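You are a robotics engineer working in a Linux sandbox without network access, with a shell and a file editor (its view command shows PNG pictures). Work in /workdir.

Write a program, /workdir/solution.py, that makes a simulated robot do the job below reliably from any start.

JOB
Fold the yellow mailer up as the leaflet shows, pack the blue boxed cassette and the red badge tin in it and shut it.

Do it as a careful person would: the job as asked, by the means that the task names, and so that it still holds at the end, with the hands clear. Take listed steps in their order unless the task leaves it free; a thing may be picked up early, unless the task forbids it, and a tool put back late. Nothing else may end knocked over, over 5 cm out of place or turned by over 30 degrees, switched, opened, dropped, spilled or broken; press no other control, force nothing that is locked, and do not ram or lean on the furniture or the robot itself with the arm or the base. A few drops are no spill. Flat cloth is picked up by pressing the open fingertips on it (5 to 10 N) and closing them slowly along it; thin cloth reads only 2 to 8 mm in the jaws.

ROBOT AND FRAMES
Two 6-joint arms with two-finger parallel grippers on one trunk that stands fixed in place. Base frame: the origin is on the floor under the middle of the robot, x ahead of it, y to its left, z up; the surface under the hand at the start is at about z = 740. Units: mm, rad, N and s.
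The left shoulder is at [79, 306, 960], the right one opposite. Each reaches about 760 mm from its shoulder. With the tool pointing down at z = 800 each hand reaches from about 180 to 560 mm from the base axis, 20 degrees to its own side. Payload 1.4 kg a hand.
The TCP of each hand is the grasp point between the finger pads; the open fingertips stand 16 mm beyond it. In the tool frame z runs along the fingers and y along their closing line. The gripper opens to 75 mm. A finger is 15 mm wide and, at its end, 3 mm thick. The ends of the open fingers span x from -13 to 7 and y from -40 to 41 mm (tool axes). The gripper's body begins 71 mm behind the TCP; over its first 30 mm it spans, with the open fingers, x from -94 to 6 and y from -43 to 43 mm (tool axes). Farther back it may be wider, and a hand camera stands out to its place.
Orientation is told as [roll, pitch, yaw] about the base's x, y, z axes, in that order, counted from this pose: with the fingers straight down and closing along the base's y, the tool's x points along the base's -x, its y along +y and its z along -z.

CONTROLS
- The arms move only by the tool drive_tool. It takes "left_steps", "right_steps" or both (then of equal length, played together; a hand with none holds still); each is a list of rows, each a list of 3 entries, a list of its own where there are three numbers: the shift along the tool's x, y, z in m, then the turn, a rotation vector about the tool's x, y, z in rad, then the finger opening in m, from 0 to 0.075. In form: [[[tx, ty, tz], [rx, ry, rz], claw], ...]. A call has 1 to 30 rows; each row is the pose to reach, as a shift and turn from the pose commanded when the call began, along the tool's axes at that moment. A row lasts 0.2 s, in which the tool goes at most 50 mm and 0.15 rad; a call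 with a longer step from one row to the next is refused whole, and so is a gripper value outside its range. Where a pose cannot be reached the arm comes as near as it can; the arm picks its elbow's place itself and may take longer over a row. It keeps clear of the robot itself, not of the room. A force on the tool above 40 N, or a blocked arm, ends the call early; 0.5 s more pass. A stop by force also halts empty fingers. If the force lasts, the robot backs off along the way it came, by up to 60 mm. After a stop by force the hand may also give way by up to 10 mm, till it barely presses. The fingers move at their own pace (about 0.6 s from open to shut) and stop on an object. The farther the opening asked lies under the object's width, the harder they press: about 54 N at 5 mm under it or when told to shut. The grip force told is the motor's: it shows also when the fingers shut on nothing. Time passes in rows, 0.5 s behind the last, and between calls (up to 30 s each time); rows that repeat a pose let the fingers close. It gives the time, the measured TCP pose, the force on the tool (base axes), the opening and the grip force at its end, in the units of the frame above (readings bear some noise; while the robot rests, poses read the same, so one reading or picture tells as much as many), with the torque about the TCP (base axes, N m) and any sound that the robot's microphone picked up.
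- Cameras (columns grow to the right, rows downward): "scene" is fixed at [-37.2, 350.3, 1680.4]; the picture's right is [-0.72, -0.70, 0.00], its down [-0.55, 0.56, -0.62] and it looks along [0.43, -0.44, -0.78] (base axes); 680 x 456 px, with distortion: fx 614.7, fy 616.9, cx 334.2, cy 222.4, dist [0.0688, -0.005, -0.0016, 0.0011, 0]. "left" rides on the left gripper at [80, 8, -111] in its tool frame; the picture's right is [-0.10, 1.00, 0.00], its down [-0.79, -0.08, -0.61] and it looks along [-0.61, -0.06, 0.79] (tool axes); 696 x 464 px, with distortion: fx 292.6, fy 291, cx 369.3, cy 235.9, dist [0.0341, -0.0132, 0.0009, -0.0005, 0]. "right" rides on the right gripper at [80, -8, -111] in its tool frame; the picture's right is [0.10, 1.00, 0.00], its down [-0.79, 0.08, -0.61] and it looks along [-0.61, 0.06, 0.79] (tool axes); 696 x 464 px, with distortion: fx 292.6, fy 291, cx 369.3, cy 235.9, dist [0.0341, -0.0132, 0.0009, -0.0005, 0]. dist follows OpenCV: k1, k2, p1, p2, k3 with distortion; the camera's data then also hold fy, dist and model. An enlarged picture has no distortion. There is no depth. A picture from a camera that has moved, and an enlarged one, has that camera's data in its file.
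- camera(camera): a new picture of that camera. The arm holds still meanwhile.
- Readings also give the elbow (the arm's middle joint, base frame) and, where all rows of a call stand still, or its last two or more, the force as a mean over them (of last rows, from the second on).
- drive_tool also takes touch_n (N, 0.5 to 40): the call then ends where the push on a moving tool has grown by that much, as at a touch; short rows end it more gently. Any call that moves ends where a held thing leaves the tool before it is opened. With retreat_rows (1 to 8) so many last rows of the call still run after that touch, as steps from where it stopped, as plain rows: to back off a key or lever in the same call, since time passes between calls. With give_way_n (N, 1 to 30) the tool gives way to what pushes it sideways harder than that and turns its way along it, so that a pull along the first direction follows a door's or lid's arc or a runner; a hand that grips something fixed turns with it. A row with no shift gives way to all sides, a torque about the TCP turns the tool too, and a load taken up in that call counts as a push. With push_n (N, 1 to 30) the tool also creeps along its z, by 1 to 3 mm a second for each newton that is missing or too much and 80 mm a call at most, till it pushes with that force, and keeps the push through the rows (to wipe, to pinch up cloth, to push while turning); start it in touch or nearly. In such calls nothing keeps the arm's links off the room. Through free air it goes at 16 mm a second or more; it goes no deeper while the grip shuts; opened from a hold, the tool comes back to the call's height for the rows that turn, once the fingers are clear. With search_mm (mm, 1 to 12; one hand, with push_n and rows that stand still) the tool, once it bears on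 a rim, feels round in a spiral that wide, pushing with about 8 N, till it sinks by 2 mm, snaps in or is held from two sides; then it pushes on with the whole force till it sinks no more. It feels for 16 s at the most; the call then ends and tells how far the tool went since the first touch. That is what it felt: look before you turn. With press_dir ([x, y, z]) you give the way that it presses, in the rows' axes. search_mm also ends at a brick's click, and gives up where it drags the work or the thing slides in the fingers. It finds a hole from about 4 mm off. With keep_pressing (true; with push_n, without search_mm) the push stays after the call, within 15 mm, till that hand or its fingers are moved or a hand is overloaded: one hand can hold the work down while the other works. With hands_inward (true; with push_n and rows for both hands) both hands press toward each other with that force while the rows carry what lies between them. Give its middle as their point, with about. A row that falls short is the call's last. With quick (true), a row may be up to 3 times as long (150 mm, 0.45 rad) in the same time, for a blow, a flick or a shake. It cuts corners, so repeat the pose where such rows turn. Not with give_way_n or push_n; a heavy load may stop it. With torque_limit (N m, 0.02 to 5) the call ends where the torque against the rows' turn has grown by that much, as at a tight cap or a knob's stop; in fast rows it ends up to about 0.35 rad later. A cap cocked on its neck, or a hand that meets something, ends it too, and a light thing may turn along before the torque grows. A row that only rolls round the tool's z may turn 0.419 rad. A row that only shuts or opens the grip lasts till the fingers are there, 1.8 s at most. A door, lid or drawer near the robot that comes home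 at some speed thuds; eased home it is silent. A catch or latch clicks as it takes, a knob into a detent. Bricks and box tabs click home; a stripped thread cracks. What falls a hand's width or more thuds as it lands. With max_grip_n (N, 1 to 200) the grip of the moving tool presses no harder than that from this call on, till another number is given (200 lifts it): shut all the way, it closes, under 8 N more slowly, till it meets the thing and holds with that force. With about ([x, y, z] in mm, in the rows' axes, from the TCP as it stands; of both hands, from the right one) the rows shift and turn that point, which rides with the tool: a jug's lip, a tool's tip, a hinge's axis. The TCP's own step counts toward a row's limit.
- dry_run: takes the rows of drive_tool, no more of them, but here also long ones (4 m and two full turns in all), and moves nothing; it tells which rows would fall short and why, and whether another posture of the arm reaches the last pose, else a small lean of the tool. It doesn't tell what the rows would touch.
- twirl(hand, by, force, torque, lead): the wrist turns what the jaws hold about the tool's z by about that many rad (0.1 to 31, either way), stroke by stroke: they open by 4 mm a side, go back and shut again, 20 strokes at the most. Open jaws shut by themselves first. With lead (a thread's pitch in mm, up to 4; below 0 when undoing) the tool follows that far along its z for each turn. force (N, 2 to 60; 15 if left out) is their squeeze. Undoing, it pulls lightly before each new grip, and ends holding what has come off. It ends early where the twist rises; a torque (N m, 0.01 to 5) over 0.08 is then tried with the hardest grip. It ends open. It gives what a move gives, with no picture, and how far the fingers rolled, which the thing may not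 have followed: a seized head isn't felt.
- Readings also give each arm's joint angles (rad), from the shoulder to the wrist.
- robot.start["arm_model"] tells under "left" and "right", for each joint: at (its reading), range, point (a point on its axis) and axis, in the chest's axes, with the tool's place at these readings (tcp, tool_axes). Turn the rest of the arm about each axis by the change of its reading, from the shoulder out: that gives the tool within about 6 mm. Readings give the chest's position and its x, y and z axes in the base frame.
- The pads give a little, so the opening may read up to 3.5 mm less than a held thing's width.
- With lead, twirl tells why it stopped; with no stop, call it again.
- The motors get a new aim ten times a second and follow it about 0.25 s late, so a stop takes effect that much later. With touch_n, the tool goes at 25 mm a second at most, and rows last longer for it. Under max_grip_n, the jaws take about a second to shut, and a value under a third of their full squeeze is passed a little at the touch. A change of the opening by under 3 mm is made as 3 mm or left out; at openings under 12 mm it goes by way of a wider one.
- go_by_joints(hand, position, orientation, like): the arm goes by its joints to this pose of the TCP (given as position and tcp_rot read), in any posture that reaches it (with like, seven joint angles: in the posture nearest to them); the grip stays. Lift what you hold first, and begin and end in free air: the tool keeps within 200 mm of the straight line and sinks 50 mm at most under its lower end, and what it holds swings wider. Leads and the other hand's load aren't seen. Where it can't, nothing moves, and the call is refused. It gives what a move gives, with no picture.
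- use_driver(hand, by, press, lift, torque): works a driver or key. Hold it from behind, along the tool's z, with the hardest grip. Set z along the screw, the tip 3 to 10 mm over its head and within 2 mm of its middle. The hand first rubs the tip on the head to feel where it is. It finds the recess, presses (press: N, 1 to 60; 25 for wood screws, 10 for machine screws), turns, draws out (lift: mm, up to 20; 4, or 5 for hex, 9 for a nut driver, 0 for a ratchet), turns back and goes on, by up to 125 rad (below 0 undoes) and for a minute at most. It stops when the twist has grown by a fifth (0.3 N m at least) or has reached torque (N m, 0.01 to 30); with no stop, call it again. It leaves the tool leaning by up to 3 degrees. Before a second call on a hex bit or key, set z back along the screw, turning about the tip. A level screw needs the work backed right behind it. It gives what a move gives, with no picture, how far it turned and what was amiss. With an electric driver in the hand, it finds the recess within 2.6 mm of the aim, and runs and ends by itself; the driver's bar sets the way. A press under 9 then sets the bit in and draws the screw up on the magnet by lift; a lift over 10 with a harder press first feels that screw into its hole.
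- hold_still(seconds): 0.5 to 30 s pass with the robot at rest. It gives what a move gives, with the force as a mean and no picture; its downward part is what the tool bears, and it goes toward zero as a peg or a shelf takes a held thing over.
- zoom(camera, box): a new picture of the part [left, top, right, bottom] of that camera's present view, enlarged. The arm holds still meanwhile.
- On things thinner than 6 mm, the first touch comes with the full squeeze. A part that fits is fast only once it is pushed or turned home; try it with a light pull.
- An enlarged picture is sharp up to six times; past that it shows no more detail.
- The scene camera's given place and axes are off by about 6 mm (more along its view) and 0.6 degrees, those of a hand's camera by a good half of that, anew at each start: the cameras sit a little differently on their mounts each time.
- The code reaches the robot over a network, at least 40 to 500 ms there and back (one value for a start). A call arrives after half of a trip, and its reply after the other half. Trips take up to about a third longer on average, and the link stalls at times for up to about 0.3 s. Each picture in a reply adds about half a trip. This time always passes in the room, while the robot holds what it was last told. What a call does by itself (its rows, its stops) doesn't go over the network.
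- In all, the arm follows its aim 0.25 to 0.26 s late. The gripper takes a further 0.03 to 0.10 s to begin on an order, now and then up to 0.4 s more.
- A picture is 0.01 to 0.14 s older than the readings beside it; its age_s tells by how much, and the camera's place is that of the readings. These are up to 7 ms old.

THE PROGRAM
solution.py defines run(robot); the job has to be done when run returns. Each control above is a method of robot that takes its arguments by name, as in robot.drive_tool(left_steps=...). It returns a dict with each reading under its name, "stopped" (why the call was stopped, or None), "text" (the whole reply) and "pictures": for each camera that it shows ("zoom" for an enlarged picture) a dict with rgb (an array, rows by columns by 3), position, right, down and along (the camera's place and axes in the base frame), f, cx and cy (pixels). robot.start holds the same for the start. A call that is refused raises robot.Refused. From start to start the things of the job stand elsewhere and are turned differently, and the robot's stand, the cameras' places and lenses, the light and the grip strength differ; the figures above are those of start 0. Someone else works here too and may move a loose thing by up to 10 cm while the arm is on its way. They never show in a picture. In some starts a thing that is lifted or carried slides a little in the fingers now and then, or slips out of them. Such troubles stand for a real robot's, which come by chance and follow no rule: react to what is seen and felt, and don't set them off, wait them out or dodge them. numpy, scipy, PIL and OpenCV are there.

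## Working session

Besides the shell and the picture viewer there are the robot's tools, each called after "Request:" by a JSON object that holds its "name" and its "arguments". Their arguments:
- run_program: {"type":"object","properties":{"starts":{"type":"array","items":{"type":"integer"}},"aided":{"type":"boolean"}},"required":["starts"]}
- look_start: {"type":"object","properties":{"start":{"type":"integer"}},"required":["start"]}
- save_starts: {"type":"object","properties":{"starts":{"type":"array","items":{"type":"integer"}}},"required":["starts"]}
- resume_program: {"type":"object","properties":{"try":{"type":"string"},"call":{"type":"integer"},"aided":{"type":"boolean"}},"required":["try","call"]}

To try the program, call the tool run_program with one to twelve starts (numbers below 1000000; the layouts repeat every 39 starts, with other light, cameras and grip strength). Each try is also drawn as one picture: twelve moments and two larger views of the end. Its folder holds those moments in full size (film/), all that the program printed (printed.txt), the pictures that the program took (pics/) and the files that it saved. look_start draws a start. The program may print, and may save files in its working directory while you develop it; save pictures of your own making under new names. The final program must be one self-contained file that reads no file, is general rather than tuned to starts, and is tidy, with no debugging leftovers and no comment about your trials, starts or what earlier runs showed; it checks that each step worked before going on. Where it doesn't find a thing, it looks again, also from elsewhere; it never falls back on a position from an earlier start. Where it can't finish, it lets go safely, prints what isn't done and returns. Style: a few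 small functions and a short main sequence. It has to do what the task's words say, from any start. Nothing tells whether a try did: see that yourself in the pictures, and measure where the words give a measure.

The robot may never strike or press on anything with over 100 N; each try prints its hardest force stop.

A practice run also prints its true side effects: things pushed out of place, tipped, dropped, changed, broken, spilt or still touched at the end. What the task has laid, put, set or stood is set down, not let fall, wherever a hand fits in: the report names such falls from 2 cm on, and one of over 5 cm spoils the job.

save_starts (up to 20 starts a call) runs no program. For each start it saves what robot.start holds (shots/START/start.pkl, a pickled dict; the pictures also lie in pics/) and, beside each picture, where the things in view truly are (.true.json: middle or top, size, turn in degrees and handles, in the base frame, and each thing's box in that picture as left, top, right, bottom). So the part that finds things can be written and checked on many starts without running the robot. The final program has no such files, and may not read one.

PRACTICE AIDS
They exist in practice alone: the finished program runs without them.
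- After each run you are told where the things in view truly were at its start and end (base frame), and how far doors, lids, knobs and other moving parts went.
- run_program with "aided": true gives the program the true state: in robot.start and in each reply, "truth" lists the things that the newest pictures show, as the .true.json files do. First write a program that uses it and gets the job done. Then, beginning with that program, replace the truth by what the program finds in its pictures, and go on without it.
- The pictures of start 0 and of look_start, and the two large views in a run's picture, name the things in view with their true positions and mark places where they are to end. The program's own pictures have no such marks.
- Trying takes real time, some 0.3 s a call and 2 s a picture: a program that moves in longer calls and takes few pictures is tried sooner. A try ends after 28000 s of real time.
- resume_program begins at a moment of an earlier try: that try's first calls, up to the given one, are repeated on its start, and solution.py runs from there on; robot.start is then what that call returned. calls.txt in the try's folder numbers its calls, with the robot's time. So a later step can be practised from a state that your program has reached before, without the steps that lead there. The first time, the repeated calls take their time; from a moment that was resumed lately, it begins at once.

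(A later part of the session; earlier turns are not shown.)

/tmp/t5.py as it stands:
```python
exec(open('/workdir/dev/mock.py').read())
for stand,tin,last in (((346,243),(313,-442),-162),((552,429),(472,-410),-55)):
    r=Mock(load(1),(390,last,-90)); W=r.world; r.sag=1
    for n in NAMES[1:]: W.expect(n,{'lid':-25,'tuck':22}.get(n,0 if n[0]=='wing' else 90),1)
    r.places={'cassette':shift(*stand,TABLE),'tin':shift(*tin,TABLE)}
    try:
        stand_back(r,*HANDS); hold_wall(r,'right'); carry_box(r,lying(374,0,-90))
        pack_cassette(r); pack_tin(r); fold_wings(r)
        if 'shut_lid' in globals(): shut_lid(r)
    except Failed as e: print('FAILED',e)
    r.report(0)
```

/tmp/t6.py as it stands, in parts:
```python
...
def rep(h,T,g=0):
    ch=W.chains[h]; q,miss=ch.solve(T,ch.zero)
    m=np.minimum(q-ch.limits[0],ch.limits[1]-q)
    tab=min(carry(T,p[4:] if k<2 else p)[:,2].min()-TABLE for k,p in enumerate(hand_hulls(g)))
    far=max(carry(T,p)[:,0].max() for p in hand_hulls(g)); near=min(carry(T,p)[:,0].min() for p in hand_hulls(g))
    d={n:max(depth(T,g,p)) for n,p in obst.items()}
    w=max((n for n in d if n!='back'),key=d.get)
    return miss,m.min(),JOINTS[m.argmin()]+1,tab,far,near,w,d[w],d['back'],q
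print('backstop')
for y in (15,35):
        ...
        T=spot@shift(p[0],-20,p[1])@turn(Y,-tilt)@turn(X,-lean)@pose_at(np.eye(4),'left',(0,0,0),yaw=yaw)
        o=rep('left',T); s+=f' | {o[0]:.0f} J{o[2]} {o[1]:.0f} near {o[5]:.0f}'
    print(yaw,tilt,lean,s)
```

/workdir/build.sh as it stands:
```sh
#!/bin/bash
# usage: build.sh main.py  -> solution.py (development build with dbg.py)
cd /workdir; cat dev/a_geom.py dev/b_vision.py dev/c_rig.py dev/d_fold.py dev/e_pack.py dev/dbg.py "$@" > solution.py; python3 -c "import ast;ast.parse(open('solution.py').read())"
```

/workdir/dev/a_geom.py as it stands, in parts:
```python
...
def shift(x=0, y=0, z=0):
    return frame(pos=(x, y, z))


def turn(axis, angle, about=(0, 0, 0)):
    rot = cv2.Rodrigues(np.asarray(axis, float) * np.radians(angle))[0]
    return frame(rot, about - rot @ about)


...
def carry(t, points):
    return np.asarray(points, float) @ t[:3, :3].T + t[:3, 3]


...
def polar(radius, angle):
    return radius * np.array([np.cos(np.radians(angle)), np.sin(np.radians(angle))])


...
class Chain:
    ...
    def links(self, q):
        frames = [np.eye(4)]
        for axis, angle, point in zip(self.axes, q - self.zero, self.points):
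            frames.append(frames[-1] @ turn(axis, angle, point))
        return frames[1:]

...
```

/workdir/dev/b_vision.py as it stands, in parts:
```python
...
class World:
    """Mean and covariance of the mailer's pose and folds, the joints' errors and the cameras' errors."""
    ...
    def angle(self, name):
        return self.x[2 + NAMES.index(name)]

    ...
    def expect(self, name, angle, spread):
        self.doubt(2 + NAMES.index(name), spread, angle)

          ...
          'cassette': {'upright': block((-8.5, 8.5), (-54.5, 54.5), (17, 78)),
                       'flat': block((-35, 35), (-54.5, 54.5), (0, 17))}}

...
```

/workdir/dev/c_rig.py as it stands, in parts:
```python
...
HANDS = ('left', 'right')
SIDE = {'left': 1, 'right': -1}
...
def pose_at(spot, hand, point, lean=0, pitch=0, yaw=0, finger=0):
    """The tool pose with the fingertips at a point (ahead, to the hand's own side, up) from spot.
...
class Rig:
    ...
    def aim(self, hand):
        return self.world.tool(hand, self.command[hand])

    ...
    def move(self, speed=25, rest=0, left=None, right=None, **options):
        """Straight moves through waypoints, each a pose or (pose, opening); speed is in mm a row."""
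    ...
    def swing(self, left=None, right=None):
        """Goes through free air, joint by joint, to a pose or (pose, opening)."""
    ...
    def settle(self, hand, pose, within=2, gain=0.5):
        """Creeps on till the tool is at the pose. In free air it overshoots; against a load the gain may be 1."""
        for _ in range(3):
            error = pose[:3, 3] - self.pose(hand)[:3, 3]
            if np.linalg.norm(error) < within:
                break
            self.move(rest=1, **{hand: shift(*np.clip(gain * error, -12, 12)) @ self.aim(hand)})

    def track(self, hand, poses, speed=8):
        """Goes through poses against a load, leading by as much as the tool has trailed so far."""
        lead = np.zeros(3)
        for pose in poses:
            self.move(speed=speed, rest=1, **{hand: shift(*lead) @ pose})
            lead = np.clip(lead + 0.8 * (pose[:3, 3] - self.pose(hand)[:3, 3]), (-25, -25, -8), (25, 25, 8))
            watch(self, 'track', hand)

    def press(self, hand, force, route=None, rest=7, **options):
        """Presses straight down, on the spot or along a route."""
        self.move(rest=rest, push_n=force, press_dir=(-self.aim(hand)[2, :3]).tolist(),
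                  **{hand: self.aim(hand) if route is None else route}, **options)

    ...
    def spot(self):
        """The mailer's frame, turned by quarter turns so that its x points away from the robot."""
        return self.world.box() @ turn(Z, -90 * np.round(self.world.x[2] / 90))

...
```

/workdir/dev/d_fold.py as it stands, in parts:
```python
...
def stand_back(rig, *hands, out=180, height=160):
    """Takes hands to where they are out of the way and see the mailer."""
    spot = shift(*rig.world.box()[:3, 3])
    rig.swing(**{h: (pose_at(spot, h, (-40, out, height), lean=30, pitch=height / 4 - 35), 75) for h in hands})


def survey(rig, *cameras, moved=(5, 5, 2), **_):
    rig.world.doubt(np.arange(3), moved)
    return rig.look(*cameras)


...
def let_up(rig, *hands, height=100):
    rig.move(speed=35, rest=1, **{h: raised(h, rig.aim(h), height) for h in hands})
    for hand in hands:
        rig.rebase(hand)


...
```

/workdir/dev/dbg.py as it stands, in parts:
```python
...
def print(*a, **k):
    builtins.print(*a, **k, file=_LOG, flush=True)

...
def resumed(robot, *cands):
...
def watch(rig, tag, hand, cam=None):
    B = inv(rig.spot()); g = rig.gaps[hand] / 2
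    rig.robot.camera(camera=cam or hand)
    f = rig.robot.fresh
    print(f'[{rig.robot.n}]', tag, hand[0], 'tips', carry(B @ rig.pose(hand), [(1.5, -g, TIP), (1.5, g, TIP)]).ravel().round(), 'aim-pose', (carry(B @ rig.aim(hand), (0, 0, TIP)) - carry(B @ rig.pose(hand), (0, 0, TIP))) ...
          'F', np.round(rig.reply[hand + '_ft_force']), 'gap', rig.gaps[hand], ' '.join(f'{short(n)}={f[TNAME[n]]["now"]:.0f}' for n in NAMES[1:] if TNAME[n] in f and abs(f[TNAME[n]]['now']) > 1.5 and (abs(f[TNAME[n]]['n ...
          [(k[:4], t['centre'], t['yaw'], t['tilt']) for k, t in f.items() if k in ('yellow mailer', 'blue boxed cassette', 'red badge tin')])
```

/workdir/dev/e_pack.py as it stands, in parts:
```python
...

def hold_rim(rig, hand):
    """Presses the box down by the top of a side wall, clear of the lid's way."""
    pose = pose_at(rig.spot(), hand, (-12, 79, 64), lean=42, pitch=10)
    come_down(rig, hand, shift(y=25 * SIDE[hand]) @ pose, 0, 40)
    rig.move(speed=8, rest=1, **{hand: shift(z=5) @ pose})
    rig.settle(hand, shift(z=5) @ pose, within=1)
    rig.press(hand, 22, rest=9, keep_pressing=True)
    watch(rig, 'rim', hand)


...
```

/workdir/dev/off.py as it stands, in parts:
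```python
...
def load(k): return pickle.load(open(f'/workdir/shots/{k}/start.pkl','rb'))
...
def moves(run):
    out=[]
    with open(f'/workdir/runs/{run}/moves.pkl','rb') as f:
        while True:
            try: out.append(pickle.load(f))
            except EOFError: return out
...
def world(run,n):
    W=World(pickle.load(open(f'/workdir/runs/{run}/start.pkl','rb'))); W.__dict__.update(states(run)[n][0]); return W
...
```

```bash
cd /workdir && python3 - <<'E'
s=open('dev/e_pack.py').read()
s=s[:s.index('def hold_rim')]+'''def back_up(rig, hand):
    """Sets the closed fingertips behind the back wall, under the open lid."""
    def tip(ahead, out, height):
        return rig.spot() @ shift(ahead, SIDE[hand] * out, height) @ turn(Y, 25) @ pose_at(np.eye(4), hand, (0, 0, 0), lean=58, yaw=35)
    rig.swing(**{hand: (tip(70, 150, 110), 0)})
    rig.move(**{hand: [tip(75, 130, 40), tip(75, 33, 24)]})
    rig.settle(hand, tip(75, 33, 24))
    rig.move(speed=8, rest=2, **{hand: shift(x=-16) @ rig.aim(hand)})


def on_lid(lid, along, off=0):
    """A point by the lid, seen from the side: ahead of the box's middle, and up."""
    return (54, 60.8) + polar(along, 90 + lid) + polar(off, lid)


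def on_tuck(lid, tuck):
    """Where the fingertip is that holds the tuck flap at an angle: at first the finger's slope bears on its rim."""
    slope = max(lid + tuck, 72)
    corner = on_lid(lid, 104.7) + polar(55.7, 90 + lid + tuck) - polar(11, 90 + slope) + polar(1.4, slope)
    return corner + polar(6.2, 28) + polar(max(-12.4 * np.cos(np.radians(slope - 28)), 0), slope)


def shut_lid(rig):
    hand, backer = HANDS
    stand_back(rig, hand)
    survey(rig, backer, moved=(3, 3, 1))
    back_up(rig, backer)
    survey(rig, hand, moved=(5, 5, 3))
    backed = rig.tip(backer)

    def tip(point, aside=-28):
        given = shift(x=rig.tip(backer)[0] - backed[0])
        return given @ rig.spot() @ shift(point[0], aside, point[1]) @ turn(Y, -28) @ pose_at(np.eye(4), hand, (0, 0, 0), lean=10, yaw=140)
    lid, tuck = rig.world.angle('lid') + rig.world.angle('back') - 90, rig.world.angle('tuck')
    rig.swing(left=(tip(on_tuck(lid, tuck) + (-20, 45), 0), 0))
    rig.move(left=tip(on_tuck(lid, tuck) + (0, 15)))
    rig.settle(hand, tip(on_tuck(lid, tuck) + (0, 15)))
    path = [(lid, a) for a in np.linspace(tuck, 95, 7)[1:]] + list(np.linspace((lid, 95), (5, 118), 5)[1:]) \\
        + [(a, 118) for a in np.linspace(5, 50, 7)[1:]] + [(55, 118), (60, 116), (64, 113)]
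    rig.track(hand, (tip(on_tuck(*angles)) for angles in path))
    rig.move(speed=10, left=[tip((-66, 84)), tip((-72, 115))])
    watch(rig, 'free', hand)
    rig.move(speed=10, left=[tip(on_lid(60, 85, 15), 0)])
    watch(rig, 'over', hand)
    rig.move(speed=6, rest=1, left=[tip(on_lid(a, 85, 4), 0) for a in (70, 78, 86)])
    watch(rig, 'low', hand)
    rig.press(hand, 12, rest=20)
    watch(rig, 'shut', hand)
    let_up(rig, hand, height=60)
    watch(rig, 'up', hand)
    rig.move(right=shift(15, -100, 30) @ rig.aim('right'))
    rig.world.expect('lid', 90, 3)
    rig.world.expect('tuck', 90, 3)
    stand_back(rig, *HANDS)
    survey(rig, *HANDS)
'''
open('dev/e_pack.py','w').write(s)
s=open('dev/c_rig.py').read()
s=s.replace("(-25, -25, -8), (25, 25, 8))","-35, 35)")
open('dev/c_rig.py','w').write(s)
E
cat > dev/x6.py <<'E'


def run(robot):
    rig, c = resumed(robot, ('049_start1', 523)); W = rig.world
    try:
        shut_lid(rig)
    except Failed as e:
        print('FAILED', e)
    rig.robot.hold_still(seconds=20)
    watch(rig, 'end', 'left')
E
sed -n 518,526p runs/049_start1/calls.txt | cut -c1-150; sed -n 116,126p runs/049_start1/calls.txt | cut -c1-150; head -3 runs/049_start1/calls.txt | cut -c1-150; python3 /tmp/t5.py | grep -E "back_up|shut|track|FAIL"
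```

```text
518 994.8 s drive_tool
519 995.0 s camera
520 997.1 s drive_tool
521 998.7 s drive_tool
522 999.6 s go_by_joints
523 1001.6 s drive_tool
524 1001.9 s camera
525 1003.5 s drive_tool
526 1005.1 s drive_tool
116 184.6 s drive_tool
117 186.9 s drive_tool
118 187.9 s go_by_joints
119 188.1 s camera
120 189.6 s drive_tool
121 189.8 s camera
122 191.3 s drive_tool
123 192.7 s drive_tool
124 195.2 s drive_tool
125 197.8 s drive_tool
126 200.5 s drive_tool
1 1.5 s drive_tool
2 1.8 s camera
3 2.1 s camera
FAILED the right hand cannot reach [ 455. -160.  855.]
FAILED the right hand cannot reach [ 455. -160.  855.]
```

```bash
cd /workdir && python3 - <<'E'
s=open('dev/e_pack.py').read()
s=s.replace("""    def tip(ahead, out, height):
        return rig.spot() @ shift(ahead, SIDE[hand] * out, height) @ turn(Y, 25) @""","""    def tip(ahead, out, height, tilt=25):
        return rig.spot() @ shift(ahead, SIDE[hand] * out, height) @ turn(Y, tilt) @""")
s=s.replace("tip(70, 150, 110), 0)","tip(60, 160, 100, 0), 0)").replace("[tip(75, 130, 40), tip(75, 33, 24)]","[tip(75, 120, 35, 12), tip(75, 70, 24), tip(75, 33, 24)]")
s=s.replace("rig.move(right=shift(15, -100, 30) @ rig.aim('right'))","rig.move(right=[shift(12, -40, 0) @ rig.aim(backer), shift(0, -100, 30) @ turn(Y, -20, rig.tip(backer)) @ rig.aim(backer)])")
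open('dev/e_pack.py','w').write(s)
E
python3 /tmp/t5.py | grep -E "back_up|shut|track|FAIL"; ./build.sh dev/x_common.py dev/x6.py
```

```text
FAILED the right hand cannot reach [ 443. -170.  850.]
FAILED the right hand cannot reach [ 443. -170.  850.]
```

```bash
cd /workdir && python3 - <<'E'
s=open('/tmp/t6.py').read().split("print('backstop')")[0].replace('-32','-28')
exec(s)
ch=W.chains['right']; print(ch.limits, ch.zero)
for bx in (0,30):
 for p in ((60,160,100),(75,120,35),(75,70,24),(75,33,24)):
  for ahead,lean,yaw in ((0,58,35),(12,58,35),(25,58,35),(0,45,35),(10,50,20)):
        T=spot@shift(p[0]+bx,-p[1],p[2])@turn(Y,ahead)@turn(X,lean)@pose_at(np.eye(4),'right',(0,0,0),yaw=yaw)
        o=rep('right',T)
        print(bx,p,ahead,lean,yaw,np.round(o[0:6]),o[6],np.round(o[7:9]),np.round(o[9]))
E
```

```text
[[-148.  -88.    2.  -88.    2. -118.]
 [ 173.  118.  175.   88.  178.  118.]] [16.4 13.7 87.3 78.7 89.5 15.9]
0 (60, 160, 100) 0 58 35 [  0.  30.   6.  94. 545. 344.] wingR [-62. -89.] [ -0.  42.  91.  47.  32. -35.]
0 (60, 160, 100) 12 58 35 [  0.  24.   5. 103. 559. 351.] wingR [-62. -90.] [ -0.  51.  76.  64.  32. -35.]
0 (60, 160, 100) 25 58 35 [  0.   5.   5.  98. 582. 364.] wingR [-62. -89.] [ -0.  63.  59.  83.  32. -35.]
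0 (60, 160, 100) 0 45 35 [  0.  40.   5. 125. 545. 344.] wingR [-60. -86.] [  4.  38.  90.  48.  45. -29.]
0 (60, 160, 100) 10 50 20 [  0.  26.   5. 115. 556. 350.] wingR [-60. -88.] [  1.  50.  76.  62.  40. -18.]
0 (75, 120, 35) 0 58 35 [  0.  30.   6.  29. 560. 359.] outerR [-29. -32.] [  5.  51.  91.  29.  32. -25.]
0 (75, 120, 35) 12 58 35 [  0.  29.   6.  38. 574. 366.] outerR [-31. -33.] [  5.  60.  76.  48.  31. -26.]
0 (75, 120, 35) 25 58 35 [  0.  18.   5.  33. 597. 379.] outerR [-31. -34.] [  5.  72.  55.  70.  30. -26.]
0 (75, 120, 35) 0 45 35 [  0.  44.   6.  60. 560. 359.] outerR [-30. -33.] [  9.  48.  89.  33.  46. -22.]
0 (75, 120, 35) 10 50 20 [  0.  37.   6.  50. 571. 365.] outerR [-29. -31.] [  6.  59.  75.  49.  39. -10.]
0 (75, 70, 24) 0 58 35 [  0.  32.   6.  18. 560. 359.] outerR [-7. -9.] [ 12.  52.  93.  17.  34. -14.]
0 (75, 70, 24) 12 58 35 [  0.  29.   6.  27. 574. 366.] outerR [-10. -11.] [ 11.  60.  78.  35.  31. -14.]
0 (75, 70, 24) 25 58 35 [  0.  27.   6.  22. 597. 379.] outerR [-14. -12.] [ 11.  72.  58.  57.  29. -15.]
0 (75, 70, 24) 0 45 35 [  0.  45.   6.  49. 560. 359.] lid [-5. -8.] [ 15.  50.  89.  26.  47. -14.]
0 (75, 70, 24) 10 50 20 [  0.  37.   6.  39. 571. 365.] outerR [-13. -12.] [12. 60. 75. 40. 39. -1.]
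0 (75, 33, 24) 0 58 35 [  0.  34.   6.  18. 560. 359.] wingR [ 3. -5.] [16. 53. 92. 10. 36. -6.]
0 (75, 33, 24) 12 58 35 [  0.  30.   6.  27. 574. 366.] wingR [ -2. -11.] [16. 60. 78. 28. 32. -6.]
0 (75, 33, 24) 25 58 35 [  0.  27.   6.  22. 597. 379.] wingR [ -6. -12.] [15. 71. 59. 49. 29. -6.]
0 (75, 33, 24) 0 45 35 [  0.  46.   6.  49. 560. 359.] wingR [18. -7.] [20. 52. 86. 23. 48. -8.]
0 (75, 33, 24) 10 50 20 [  0.  38.   6.  39. 571. 365.] lid [  6. -12.] [17. 61. 74. 35. 40.  6.]
30 (60, 160, 100) 0 58 35 [  0.  30.   6.  94. 575. 374.] wingR [-62. -89.] [ -0.  48.  80.  52.  32. -35.]
30 (60, 160, 100) 12 58 35 [  0.  17.   5. 103. 589. 381.] wingR [-63. -93.] [ -0.  59.  62.  71.  32. -35.]
30 (60, 160, 100) 25 58 35 [  7.   0.   5.  98. 612. 394.] wingR [-62. -95.] [ -0.  75.  35.  88.  32. -35.]
30 (60, 160, 100) 0 45 35 [  0.  35.   5. 125. 575. 374.] lid [-60. -86.] [  4.  45.  79.  53.  45. -30.]
30 (60, 160, 100) 10 50 20 [  0.  19.   5. 115. 586. 380.] wingR [-63. -91.] [  1.  57.  62.  69.  40. -18.]
30 (75, 120, 35) 0 58 35 [  0.  30.   6.  29. 590. 389.] outerR [-37. -40.] [  5.  57.  79.  36.  32. -26.]
30 (75, 120, 35) 12 58 35 [  0.  29.   6.  38. 604. 396.] outerR [-37. -40.] [  5.  67.  61.  56.  31. -26.]
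30 (75, 120, 35) 25 58 35 [  0.   2.   5.  33. 627. 409.] outerR [-38. -40.] [  4.  87.  25.  86.  30. -27.]
30 (75, 120, 35) 0 45 35 [  0.  44.   6.  60. 590. 389.] outerR [-40. -42.] [  9.  54.  78.  40.  46. -23.]
30 (75, 120, 35) 10 50 20 [  0.  31.   5.  50. 601. 395.] outerR [-35. -37.] [  6.  67.  59.  57.  39. -11.]
30 (75, 70, 24) 0 58 35 [  0.  32.   6.  18. 590. 389.] outerR [-28. -30.] [ 11.  58.  81.  24.  34. -15.]
30 (75, 70, 24) 12 58 35 [  0.  29.   6.  27. 604. 396.] outerR [-33. -33.] [ 10.  67.  64.  44.  31. -15.]
30 (75, 70, 24) 25 58 35 [  0.  17.   5.  22. 627. 409.] wingR [-38. -33.] [ 10.  84.  33.  71.  29. -16.]
30 (75, 70, 24) 0 45 35 [  0.  45.   6.  49. 590. 389.] lid [-17. -28.] [ 15.  56.  77.  33.  47. -15.]
30 (75, 70, 24) 10 50 20 [  0.  37.   6.  39. 601. 395.] wingR [-25. -36.] [12. 67. 60. 48. 39. -2.]
30 (75, 33, 24) 0 58 35 [  0.  33.   6.  18. 590. 389.] wingR [ -6. -27.] [15. 58. 81. 18. 35. -8.]
30 (75, 33, 24) 12 58 35 [  0.  30.   6.  27. 604. 396.] wingR [-11. -33.] [15. 67. 64. 37. 32. -7.]
30 (75, 33, 24) 25 58 35 [  0.  25.   5.  22. 627. 409.] lid [-21. -33.] [14. 83. 35. 63. 29. -8.]
30 (75, 33, 24) 0 45 35 [  0.  46.   6.  49. 590. 389.] wingR [  4. -27.] [19. 58. 74. 30. 48. -9.]
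30 (75, 33, 24) 10 50 20 [  0.  38.   6.  39. 601. 395.] wingR [-12. -36.] [16. 68. 59. 44. 40.  5.]
```

```bash
cd /workdir && python3 - <<'E'
s=open('dev/e_pack.py').read()
s=s.replace("""        return rig.spot() @ shift(ahead, SIDE[hand] * out, height) @ turn(Y, tilt) @ pose_at(np.eye(4), hand, (0, 0, 0), lean=58, yaw=35)""",
"""        place = rig.spot() @ shift(ahead, SIDE[hand] * out, height) @ turn(Y, tilt) @ turn(X, -58 * SIDE[hand])
        return pose_at(place, hand, (0, 0, 0), yaw=35)""").replace("tilt=25","tilt=22")
open('dev/e_pack.py','w').write(s)
E
python3 /tmp/t5.py | grep -E "back_up|shut|track|FAIL"; ./build.sh dev/x_common.py dev/x6.py
```

```text
FAILED the left hand cannot reach [ 465.   -3. 1012.]
back_up:192<shut_lid:211 r:finger/back=0
FAILED the left hand cannot reach [ 465.   -3. 1012.]
back_up:192<shut_lid:211 r:finger/back=0
```

```bash
cd /workdir && python3 - <<'E'
s=open('/tmp/t6.py').read().split("print('backstop')")[0].replace('-32','-28')
exec(s)
for p in ((100,250),(125,228),(115,212),(80,195),(40,160)):
  s=''
  for tilt,lean,yaw in ((28,10,140),(28,0,140),(35,0,140),(35,10,130),(28,20,125),(28,-10,150)):
        T=spot@shift(p[0],-28,p[1])@turn(Y,-tilt)@pose_at(np.eye(4),'left',(0,0,0),lean=lean,yaw=yaw)
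        o=rep('left',T)
        s+=f' | {o[0]:.0f} J{o[2]} {o[1]:.0f}'
  print(p,s)
E
```

```text
(100, 250)  | 11 J5 3 | 0 J5 19 | 0 J7 24 | 1 J5 0 | 17 J5 9 | 0 J7 10
(125, 228)  | 3 J5 0 | 0 J7 22 | 0 J7 21 | 2 J5 8 | 8 J5 0 | 0 J7 7
(115, 212)  | 2 J5 0 | 0 J7 23 | 0 J7 22 | 0 J5 9 | 11 J5 0 | 0 J7 8
(80, 195)  | 92 J2 0 | 0 J7 26 | 0 J7 26 | 0 J5 20 | 10 J5 0 | 0 J7 11
(40, 160)  | 0 J5 23 | 0 J7 30 | 0 J7 30 | 0 J5 31 | 8 J5 0 | 0 J7 16
```

```bash
cd /workdir && python3 - <<'E'
s=open('dev/e_pack.py').read()
s=s.replace("turn(Y, -28) @ pose_at(np.eye(4), hand, (0, 0, 0), lean=10, yaw=140)","turn(Y, -30) @ pose_at(np.eye(4), hand, (0, 0, 0), yaw=140)").replace("(-20, 45), 0), 0))","(-20, 40), 0), 0))")
open('dev/e_pack.py','w').write(s)
E
python3 /tmp/t5.py | grep -E "back_up|shut|track|FAIL"; ./build.sh dev/x_common.py dev/x6.py
```

```text
back_up:192<shut_lid:211 r:finger/back=0
track:126<shut_lid:224 l:finger/tuck=1 l:body/shelf=7
shut_lid:225 l:body/shelf=29 l:wrist/shelf=10 l:finger/shelf=4
shut_lid:227 l:body/shelf=19
back_up:192<shut_lid:211 r:finger/back=0
track:126<shut_lid:224 l:finger/tuck=1 l:body/shelf=7
shut_lid:225 l:body/shelf=29 l:wrist/shelf=10 l:finger/shelf=4
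shut_lid:227 l:body/shelf=19
```

```bash
cd /workdir && python3 - <<'E'
s=open('dev/e_pack.py').read()
s=s.replace("@ turn(Y, -30) @ pose_at(np.eye(4), hand, (0, 0, 0), yaw=140)","@ turn(Y, -np.interp(point[0], (-66, -50, 0), (16, 22, 30))) @ pose_at(np.eye(4), hand, (0, 0, 0), yaw=140)").replace("tip((-72, 115))","tip((-68, 118))")
open('dev/e_pack.py','w').write(s)
E
python3 /tmp/t5.py | grep -E "back_up|shut|track|FAIL"; ./build.sh dev/x_common.py dev/x6.py
```

```text
back_up:192<shut_lid:211 r:finger/back=0
track:126<shut_lid:224 l:finger/tuck=1
shut_lid:225 l:body/shelf=5
back_up:192<shut_lid:211 r:finger/back=0
track:126<shut_lid:224 l:finger/tuck=1
shut_lid:225 l:body/shelf=5
```

Request:
{"name": "resume_program", "arguments": {"try": "049_start1", "call": 523, "aided": true}}

```text
start 1: the program ran to its end; ended at 1081 s after 64 calls; force stops 0; side effects: none; picture: runs/050_start1/film.png
truly, at the start (base frame, mm): yellow mailer middle [380.0, -99.0, 741.0], turned -87.0 degrees; blue boxed cassette middle [346.0, 243.0, 783.0], turned -89.0 degrees; yellow mailer inside top [384.0, -98.0, 743.0], turned -87.0 degrees; red badge tin middle [313.0, -359.0, 749.0], turned 164.0 degrees; yellow mailer left front ear middle [290.0, 0.0, 741.0], turned to -0.0 degrees (shut 90.0, open 0.0); yellow mailer left wall top middle [371.0, 49.0, 741.0], turned to 0.0 degrees (shut 90.0, open 0.0); yellow mailer left inner wall middle [369.0, 82.0, 741.0], turned to 0.0 degrees (shut 90.0, open 0.0); yellow mailer left outer wall middle [373.0, 15.0, 741.0], turned to -0.0 degrees (shut 90.0, open 0.0); yellow mailer right front ear middle [303.0, -207.0, 741.0], turned to -0.0 degrees (shut 90.0, open 0.0); yellow mailer right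 outer wall middle [387.0, -213.0, 741.0], turned to -0.0 degrees (shut 90.0, open 0.0); yellow mailer right wall top middle [389.0, -246.0, 741.0], turned to 0.0 degrees (shut 90.0, open 0.0); yellow mailer front wall middle [296.0, -104.0, 741.0], turned to 0.0 degrees (shut 90.0, open 0.0); yellow mailer right inner wall middle [391.0, -280.0, 741.0], turned to 0.0 degrees (shut 90.0, open 0.0); yellow mailer left back ear middle [456.0, 10.0, 741.0], turned to 0.0 degrees (shut 90.0, open 0.0); yellow mailer right back ear middle [469.0, -197.0, 741.0], turned to 0.0 degrees (shut 90.0, open 0.0); cassette stand middle [346.0, 243.0, 750.0], turned -89.0 degrees
truly, at the end (base frame, mm): yellow mailer middle [386.0, -11.0, 741.0], turned -90.0 degrees; blue boxed cassette middle [404.0, -2.0, 751.0], turned -90.0 degrees; yellow mailer inside top [390.0, -11.0, 743.0], turned -90.0 degrees; red badge tin middle [390.0, -13.0, 769.0], turned -155.0 degrees; yellow mailer left lid wing middle [443.0, 62.0, 860.0], turned to 88.5 degrees (shut 90.0, open 0.0); yellow mailer left wall top middle [386.0, 69.0, 803.0], turned to 87.0 degrees (shut 90.0, open 0.0); yellow mailer right wall top middle [387.0, -92.0, 803.0], turned to 90.1 degrees (shut 90.0, open 0.0); yellow mailer right lid wing middle [444.0, -79.0, 860.0], turned to 100.9 degrees (shut 90.0, open 0.0); yellow mailer left outer wall middle [386.0, 72.0, 772.0], turned to 89.6 degrees (shut 90.0, open 0.0); cassette stand middle [348.0, 243.0, 750.0], turned -88.0 degrees; yellow mailer right outer wall middle [387.0, -95.0, 772.0], turned to 89.5 degrees (shut 90.0, open 0.0); yellow mailer left inner wall middle [386.0, 65.0, 773.0], turned to 92.8 degrees (shut 90.0, open 0.0); yellow mailer right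 inner wall middle [387.0, -88.0, 773.0], turned to 89.2 degrees (shut 90.0, open 0.0); yellow mailer left back ear middle [416.0, 69.0, 771.0], turned to 89.5 degrees (shut 90.0, open 0.0); yellow mailer right back ear middle [417.0, -91.0, 771.0], turned to 89.5 degrees (shut 90.0, open 0.0); yellow mailer lid middle [464.0, -11.0, 850.0], turned to -25.4 degrees (shut 90.0, open 0.0)
truly, parts that move: yellow mailer left front ear turns from 90 (shut) to 0 (open) degrees: -0 at the start, -0 to -0 on the way, -0 at the end; yellow mailer left wall top turns from 90 (shut) to 0 (open) degrees: 0 at the start, 0 to 87.5 on the way, 87 at the end; yellow mailer left inner wall turns from 90 (shut) to 0 (open) degrees: 0 at the start, 0 to 93.5 on the way, 92.8 at the end; yellow mailer left outer wall turns from 90 (shut) to 0 (open) degrees: -0 at the start, -0 to 90.3 on the way, 89.6 at the end; yellow mailer right front ear turns from 90 (shut) to 0 (open) degrees: -0 at the start, -0 to -0 on the way, -0 at the end; yellow mailer right outer wall turns from 90 (shut) to 0 (open) degrees: -0 at the start, -0 to 90.3 on the way, 89.5 at the end; yellow mailer right wall top turns from 90 (shut) to 0 (open) degrees: 0 at the start, 0 to 91.5 on the way, 90.1 at the end; yellow mailer front wall turns from 90 (shut) to 0 (open) degrees: 0 at the start, 0 to 89.6 on the way, 89.6 at the end
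```

```bash
cd /workdir && ./lg | cut -c1-260 | sed "s/('blue.*//"
```

```text
runs/050_start1
resumed ('049_start1', 523) 0.4013495221715324
[525] fit1 r found [242 325] box [379.1  -2.4 -88.3] err [-7.9  8.6  1.7] tilt 0 lid -26/-27 back earR 90/90 wingR 99/101 outerR 90/90 topR 90/90 innerR 90/89 back earL 90/90 wingL 88/88 outerL 90/90 topL 87/87 innerL 91/93
[530] fit2 l found [232 324] box [377.5  -5.9 -88.5] err [-8.5  5.1  1.5] tilt 0 front 89/90 back 89/90 lid -27/-27 back earR 90/90 wingR 98/101 outerR 90/90 topR 90/90 innerR 90/89 back earL 90/90 outerL 90/90 topL 87/87 innerL 91/93
[534] track l tips [114. -27. 212. 114. -27. 212.] aim-pose [-3. -1. -2.] F [ 6. -6.  3.] gap 0.0 lid=-29 tuck=30 wingR=101 [('yell', [386.0, -11.0, 741.0], -90.0, 0), 
[536] track l tips [105. -28. 211. 105. -28. 211.] aim-pose [-7. -1. -6.] F [ 7. -7.  4.] gap 0.0 lid=-29 tuck=40 wingR=101 [('yell', [386.0, -11.0, 741.0], -90.0, 0), 
   [537] drive_tool: None | left hand out of reach, approached as far as the arm can: row 1 (row 1: the arm would meet the other arm; short by 6.0 mm and 0.0 rad)
[538] track l tips [105. -28. 211. 105. -28. 211.] aim-pose [0. 0. 0.] F [ 4. -4.  2.] gap 0.0 lid=-29 tuck=40 wingR=101 [('yell', [386.0, -11.0, 741.0], -90.0, 0), 
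   [539] drive_tool: None | left hand out of reach, approached as far as the arm can: row 1 (row 1: the arm would meet the other arm; short by 8.0 mm and 0.0 rad)
[540] track l tips [105. -28. 211. 105. -28. 211.] aim-pose [0. 0. 0.] F [ 5. -4.  3.] gap 0.0 lid=-29 tuck=40 wingR=101 [('yell', [386.0, -11.0, 741.0], -90.0, 0), 
   [541] drive_tool: None | left hand out of reach, approached as far as the arm can: row 1 (row 1: the arm would meet the other arm; short by 8.0 mm and 0.0 rad)
[542] track l tips [105. -28. 211. 105. -28. 211.] aim-pose [0. 0. 0.] F [ 5. -3.  2.] gap 0.0 lid=-29 tuck=40 wingR=101 [('yell', [386.0, -11.0, 741.0], -90.0, 0), 
   [543] drive_tool: None | left hand out of reach, approached as far as the arm can: row 1 (row 1: the arm would meet the other arm; short by 8.0 mm and 0.0 rad)
[544] track l tips [105. -28. 211. 105. -28. 211.] aim-pose [0. 0. 0.] F [ 3. -3.  3.] gap 0.0 lid=-29 tuck=40 wingR=101 [('yell', [386.0, -11.0, 741.0], -90.0, 0), 
   [545] drive_tool: None | left hand out of reach, approached as far as the arm can: row 1 (row 1: the arm would meet the other arm; short by 8.0 mm and 0.0 rad)
[546] track l tips [104. -28. 211. 104. -28. 211.] aim-pose [0. 0. 0.] F [ 4. -2.  2.] gap 0.0 lid=-29 tuck=40 wingR=101 [('yell', [386.0, -11.0, 741.0], -90.0, 0), 
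   [547] drive_tool: None | left hand out of reach, approached as far as the arm can: row 1 (row 1: the arm would meet the other arm; short by 8.0 mm and 0.0 rad)
[548] track l tips [104. -28. 211. 104. -28. 211.] aim-pose [0. 0. 0.] F [ 3. -3.  2.] gap 0.0 lid=-29 tuck=40 wingR=101 [('yell', [386.0, -11.0, 741.0], -90.0, 0), 
   [549] drive_tool: None | left hand out of reach, approached as far as the arm can: row 1 (row 1: the arm would meet the other arm; short by 8.0 mm and 0.0 rad)
[550] track l tips [104. -28. 211. 104. -28. 211.] aim-pose [0. 0. 0.] F [ 3. -2.  2.] gap 0.0 lid=-29 tuck=40 wingR=101 [('yell', [386.0, -11.0, 741.0], -90.0, 0), 
   [551] drive_tool: None | left hand out of reach, approached as far as the arm can: row 1 (row 1: the arm would meet the other arm; short by 8.0 mm and 0.0 rad)
[552] track l tips [104. -28. 211. 104. -28. 211.] aim-pose [0. 0. 0.] F [ 2. -2.  3.] gap 0.0 lid=-29 tuck=40 wingR=101 [('yell', [386.0, -11.0, 741.0], -90.0, 0), 
   [553] drive_tool: None | left hand out of reach, approached as far as the arm can: row 1 (row 1: the arm would meet the other arm; short by 8.0 mm and 0.0 rad)
[554] track l tips [104. -27. 211. 104. -27. 211.] aim-pose [0. 0. 0.] F [ 3. -2.  2.] gap 0.0 lid=-29 tuck=40 wingR=101 [('yell', [386.0, -11.0, 741.0], -90.0, 0), 
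   [555] drive_tool: None | left hand out of reach, approached as far as the arm can: row 1 (row 1: the arm would meet the other arm; short by 8.0 mm and 0.0 rad)
[556] track l tips [104. -27. 211. 104. -27. 211.] aim-pose [0. 0. 0.] F [ 2. -2.  2.] gap 0.0 lid=-29 tuck=40 wingR=101 [('yell', [386.0, -11.0, 741.0], -90.0, 0), 
   [557] drive_tool: None | left hand out of reach, approached as far as the arm can: row 1 (row 1: the arm would meet the other arm; short by 8.0 mm and 0.0 rad)
[558] track l tips [104. -27. 211. 104. -27. 211.] aim-pose [0. 0. 0.] F [ 2. -0.  2.] gap 0.0 lid=-29 tuck=40 wingR=101 [('yell', [386.0, -11.0, 741.0], -90.0, 0), 
   [559] drive_tool: None | left hand out of reach, approached as far as the arm can: row 1 (row 1: the arm would meet the other arm; short by 8.0 mm and 0.0 rad)
[560] track l tips [104. -27. 211. 104. -27. 211.] aim-pose [0. 0. 0.] F [ 2. -0.  2.] gap 0.0 lid=-29 tuck=40 wingR=101 [('yell', [386.0, -11.0, 741.0], -90.0, 0), 
   [561] drive_tool: None | left hand out of reach, approached as far as the arm can: row 1 (row 1: the arm would meet the other arm; short by 8.0 mm and 0.0 rad)
[562] track l tips [104. -27. 212. 104. -27. 212.] aim-pose [0. 0. 0.] F [ 2. -2.  2.] gap 0.0 lid=-29 tuck=40 wingR=101 [('yell', [386.0, -11.0, 741.0], -90.0, 0), 
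   [563] drive_tool: None | left hand out of reach, approached as far as the arm can: row 1 (row 1: the arm would meet the other arm; short by 8.0 mm and 0.0 rad)
[564] track l tips [104. -27. 212. 104. -27. 212.] aim-pose [0. 0. 0.] F [ 3. -1.  1.] gap 0.0 lid=-29 tuck=40 wingR=101 [('yell', [386.0, -11.0, 741.0], -90.0, 0), 
   [565] drive_tool: None | left hand out of reach, approached as far as the arm can: row 1 (row 1: the arm would meet the other arm; short by 8.0 mm and 0.0 rad)
[566] track l tips [104. -27. 212. 104. -27. 212.] aim-pose [0. 0. 0.] F [ 2. -1.  2.] gap 0.0 lid=-29 tuck=40 wingR=101 [('yell', [386.0, -11.0, 741.0], -90.0, 0), 
   [567] drive_tool: None | left hand out of reach, approached as far as the arm can: row 1 (row 1: the arm would meet the other arm; short by 8.0 mm and 0.0 rad)
[568] track l tips [104. -27. 212. 104. -27. 212.] aim-pose [0. 0. 0.] F [ 2. -1.  1.] gap 0.0 lid=-29 tuck=40 wingR=101 [('yell', [386.0, -11.0, 741.0], -90.0, 0), 
   [569] drive_tool: None | left hand out of reach, approached as far as the arm can: row 1 (row 1: the arm would meet the other arm; short by 8.0 mm and 0.0 rad)
[570] track l tips [104. -27. 212. 104. -27. 212.] aim-pose [0. 0. 0.] F [ 2. -0.  1.] gap 0.0 lid=-29 tuck=40 wingR=101 [('yell', [386.0, -11.0, 741.0], -90.0, 0), 
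   [571] drive_tool: None | left hand out of reach, approached as far as the arm can: row 1 (row 1: the arm would meet the other arm; short by 10.0 mm and 0.017 rad)
[572] free l tips [104. -27. 212. 104. -27. 212.] aim-pose [0. 0. 0.] F [ 1. -1.  1.] gap 0.0 lid=-29 tuck=40 wingR=101 [('yell', [386.0, -11.0, 741.0], -90.0, 0), 
   [573] drive_tool: None | left hand out of reach, approached as far as the arm can: row 1 (row 1: the arm would meet the other arm; short by 9.0 mm and 0.0 rad)
[574] over l tips [104. -27. 212. 104. -27. 212.] aim-pose [0. 0. 0.] F [2. 0. 3.] gap 0.0 lid=-29 tuck=40 wingR=101 [('yell', [386.0, -11.0, 741.0], -90.0, 0), 
   [575] drive_tool: None | left hand out of reach, approached as far as the arm can: row 1 (row 1: the arm would meet the other arm; short by 6.0 mm and 0.0 rad)
[576] low l tips [104. -27. 212. 104. -27. 212.] aim-pose [0. 0. 0.] F [ 2. -1.  2.] gap 0.0 lid=-29 tuck=40 wingR=101 [('yell', [386.0, -11.0, 741.0], -90.0, 0), 
   [577] drive_tool: None | left hand out of reach, approached as far as the arm can: row 1 (row 1: the arm would meet the robot's body; short by 0.0 mm and 0.0 rad)
[578] shut l tips [104. -27. 212. 104. -27. 212.] aim-pose [0. 0. 0.] F [ 1. -0.  3.] gap 0.0 lid=-29 tuck=40 wingR=101 [('yell', [386.0, -11.0, 741.0], -90.0, 0), 
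[581] up l tips [100. -27. 262. 100. -27. 262.] aim-pose [ 0. -0.  1.] F [-2.  3. -3.] gap 0.0 lid=-25 tuck=29 wingR=101 [('yell', [386.0, -11.0, 741.0], -90.0, 0), 
[585] fit3 lr found [401 637] box [377.7  -1.7 -88.6] err [-8.3  9.3  1.4] tilt 0 lid 86/-25! back earR 90/90 wingR 98/101 outerR 90/90 topR 90/90 innerR 90/89 back earL 90/90 wingL 88/88 outerL 90/90 topL 87/87 innerL 91/93
[587] end l tips [-39. 148. 176. -36. 213. 140.] aim-pose [ 2. -4.  2.] F [ 4. -0.  1.] gap 74.9 lid=-25 wingR=101 wingL=88 [('yell', [386.0, -11.0, 741.0], -90.0, 0), 
```

```bash
cd /workdir && cat dev/off.py && python3 - <<'E'
exec(open('/workdir/dev/off.py').read())
import glob
def segs(W,h,q):
    ch=W.chains[h]; L=ch.links(q); P=[carry(t,p) for t,p in zip(L,ch.points)]
    T=L[-1]@ch.tool
    return P,T
for run in sorted(glob.glob('runs/*/moves.pkl')):
    name=run.split('/')[1]
    try: ms=moves(name)
    except Exception as e: continue
    ms=list(ms.values()) if isinstance(ms,dict) else ms
    last=None
    for m in ms:
        t=m['raw']['text']
        if 'other arm' in t or "robot's body" in t:
            W=World(pickle.load(open(f'runs/{name}/start.pkl','rb')))
            key=np.round(np.r_[m['joints']['left'],m['joints']['right']]/5)
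            if last is not None and abs(key-last).sum()<3: continue
            last=key
            print(name,m['n'],'other arm' if 'other arm' in t else 'body',m['moved'])
            for h in HANDS:
                P,T=segs(W,h,m['joints'][h]); print('  ',h,np.round(P[1]),np.round(P[2]),np.round(P[3]),np.round(P[4]),np.round(P[5]),np.round(T[:3,3]),'cam',np.round(carry(T,(80,0,-111))))
E
```

```text
"""offline helpers: exec the dev modules, load a start"""
import pickle, sys
for f in ('a_geom','b_vision','c_rig'):
    exec(open(f'/workdir/dev/{f}.py').read())
np.set_printoptions(suppress=True, precision=1, linewidth=220)
def load(k): return pickle.load(open(f'/workdir/shots/{k}/start.pkl','rb'))
def lean_dir(x=0, y=0): return unit((np.tan(np.radians(x)), np.tan(np.radians(y)), -1))
def moves(run):
    out=[]
    with open(f'/workdir/runs/{run}/moves.pkl','rb') as f:
        while True:
            try: out.append(pickle.load(f))
            except EOFError: return out
def jacobian(ch,q):
    links=ch.links(q); now=links[-1]@ch.tool
    axes=np.array([t[:3,:3]@a for t,a in zip(links,ch.axes)])
    arms=now[:3,3]-np.array([carry(t,p) for t,p in zip(links,ch.points)])
    return np.hstack([np.cross(axes,arms)/1000,axes]).T
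def states(run):
    out={}
    with open(f'/workdir/runs/{run}/states.pkl','rb') as f:
        while True:
            try: n,w,r=pickle.load(f); out[n]=(w,r)
            except EOFError: return out
def world(run,n):
    W=World(pickle.load(open(f'/workdir/runs/{run}/start.pkl','rb'))); W.__dict__.update(states(run)[n][0]); return W
def show(run,calls,hand=None,local=False):
    for m in moves(run):
        if m['n'] in calls:
            W=world(run,m['n']-1)
            B=inv(W.box()@turn(Z,-90*np.round(W.x[2]/90))) if local else shift(z=-740)
            for h in ([hand] if hand else m['moved']):
                P=B@W.tool(h,m['joints'][h]); A=B@W.tool(h,m['command'][h]); g=m['raw'][h+'_finger_gap']/2
                print(m['n'],h[0],'tips',carry(P,[(1.5,-g,TIP),(1.5,g,TIP)]).ravel(),'aim-pose',carry(A,(0,0,TIP))-carry(P,(0,0,TIP)),rotvec(A@inv(P)),'F',np.array(m['raw'][h+'_ft_force']),'T',(np.array(m['raw'][h+'_ft_torque'])*100).round(),m['out'] or '')
def fitdata(run,k):
    d,args,x,truth=pickle.load(open(f'/workdir/runs/{run}/fit{k:03d}.pkl','rb'))
    W=World(pickle.load(open(f'/workdir/runs/{run}/start.pkl','rb'))); ch=W.chains; W.__dict__.update(d); W.chains=ch
    return W,[View(*a) for a in args],truthTraceback (most recent call last):
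  File "<stdin>", line 16, in <module>
FileNotFoundError: [Errno 2] No such file or directory: 'runs/014_start3/start.pkl'
```

View /workdir/runs/050_start1/film.png

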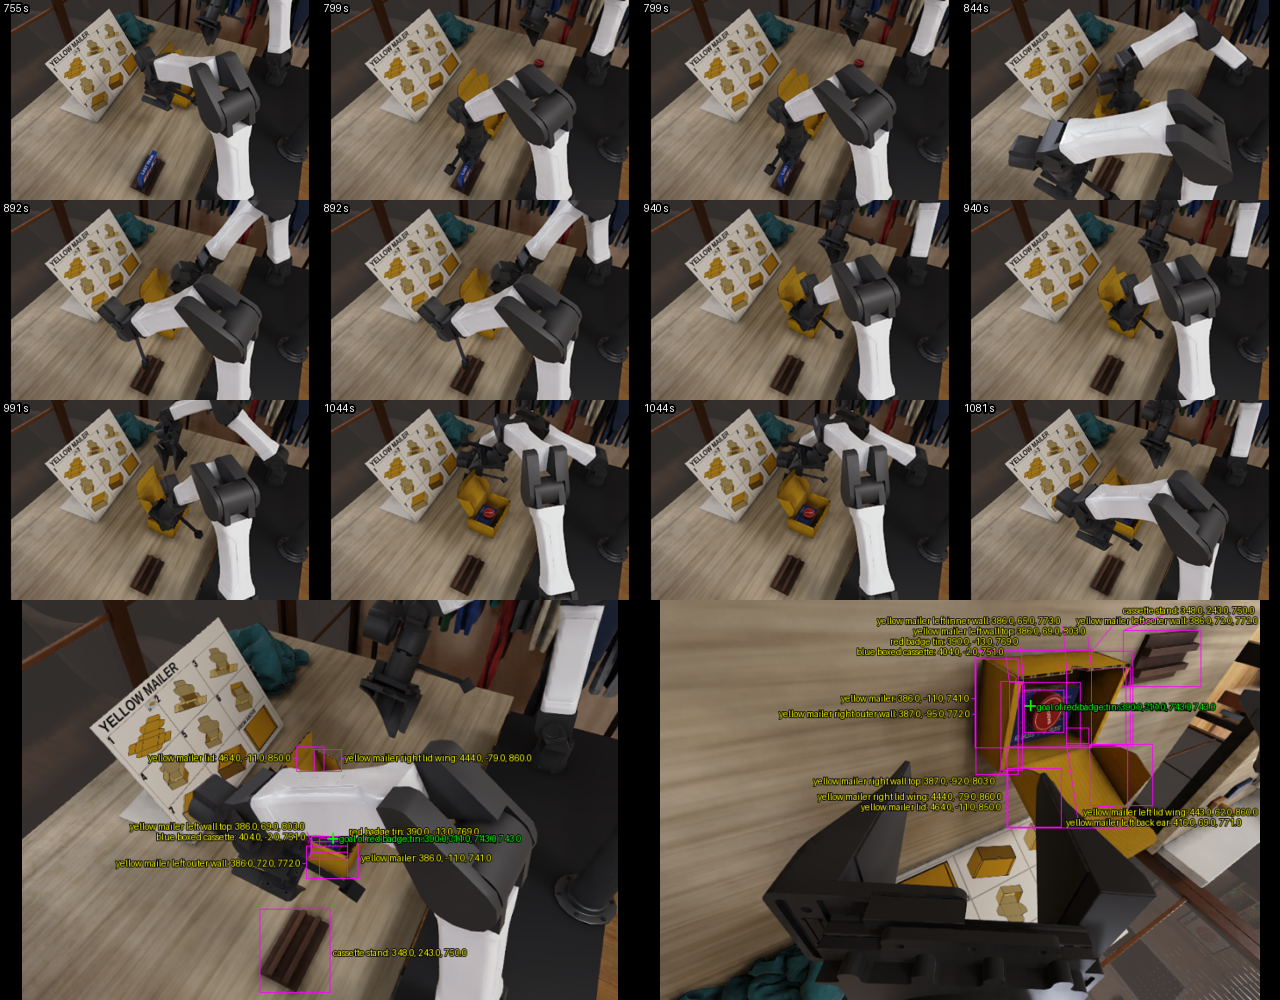

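```bash
cd /workdir && cat > /tmp/t7.py <<'E'
exec(open('/workdir/dev/off.py').read())
import glob
W=World(load(1))
def pts(h,q):
    ch=W.chains[h]; L=ch.links(q); P=[carry(t,p) for t,p in zip(L,ch.points)]
    T=L[-1]@ch.tool
    return P,T
def links(h,q):
    P,T=pts(h,q)
    line=lambda a,b: np.linspace(a,b,12)
    return {'upper':line(P[1],P[2]),'fore':line(P[2],P[3]),'w':line(P[3],P[4]),'hand':line(P[4],carry(T,(-44,0,-90))),'cam':carry(T,[(80,0,-111)])}
def near(ql,qr):
    A,B=links('left',ql),links('right',qr)
    d=sorted((round(np.linalg.norm(A[a][:,None]-B[b][None],axis=2).min()),a,b) for a in A for b in B)
    return d
if __name__=='__main__':
  best={}
  for run in sorted(glob.glob('runs/*/moves.pkl')):
    name=run.split('/')[1]
    try: ms=moves(name)
    except Exception as e: continue
    last=None
    for m in ms:
        t=m['raw']['text']
        if len(m['joints']['left'])!=6: continue
        if 'other arm' in t:
            key=np.round(np.r_[m['joints']['left'],m['joints']['right']]/5)
            if last is not None and abs(key-last).sum()<3: continue
            last=key
            print(name,m['n'],m['moved'],near(m['joints']['left'],m['joints']['right'])[:4])
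        elif int(name[:3])>36:
            for d,a,b in near(m['joints']['left'],m['joints']['right'])[:6]:
                k=tuple(sorted((a,b))); best[k]=min(best.get(k,(999,)),(d,name,m['n']))
  print(best)
  P,T=pts('left',W.chains['left'].zero); print(np.round(P),T[:3,3])
E
python3 /tmp/t7.py
```

```text
014_start3 14 ['right'] [(137, 'hand', 'hand'), (142, 'hand', 'w'), (142, 'w', 'w'), (143, 'hand', 'fore')]
032_start1 272 ['right'] [(119, 'w', 'hand'), (122, 'fore', 'hand'), (134, 'hand', 'hand'), (147, 'w', 'w')]
048_start1 410 ['right'] [(145, 'hand', 'hand'), (145, 'hand', 'w'), (164, 'cam', 'hand'), (164, 'cam', 'w')]
048_start1 427 ['left'] [(140, 'hand', 'hand'), (140, 'w', 'hand'), (165, 'hand', 'cam'), (165, 'w', 'cam')]
050_start1 537 ['left'] [(132, 'hand', 'fore'), (140, 'w', 'fore'), (150, 'hand', 'upper'), (150, 'w', 'upper')]
{('hand', 'hand'): (104, '045_start1', 349), ('hand', 'w'): (104, '045_start1', 349), ('cam', 'hand'): (110, '049_start1', 472), ('cam', 'w'): (115, '049_start1', 472), ('fore', 'hand'): (132, '050_start1', 535), ('fore', 'w'): (139, '044_start1', 352), ('upper', 'w'): (150, '050_start1', 535), ('hand', 'upper'): (150, '050_start1', 535), ('cam', 'upper'): (279, '037_start1', 305), ('cam', 'fore'): (182, '048_start1', 411), ('cam', 'cam'): (134, '047_start1', 381), ('fore', 'upper'): (337, '043_start1', 329), ('w', 'w'): (104, '045_start1', 349), ('upper', 'upper'): (602, '049_start1', 409), ('fore', 'fore'): (207, '050_start1', 535)}
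[[  60.  300.  919.]
 [  74.  286.  960.]
 [ 138.  220. 1208.]
 [ 314.   40. 1195.]
 [ 342.   11. 1121.]
 [ 314.   40. 1085.]] [271.6  39.2 954. ]
```

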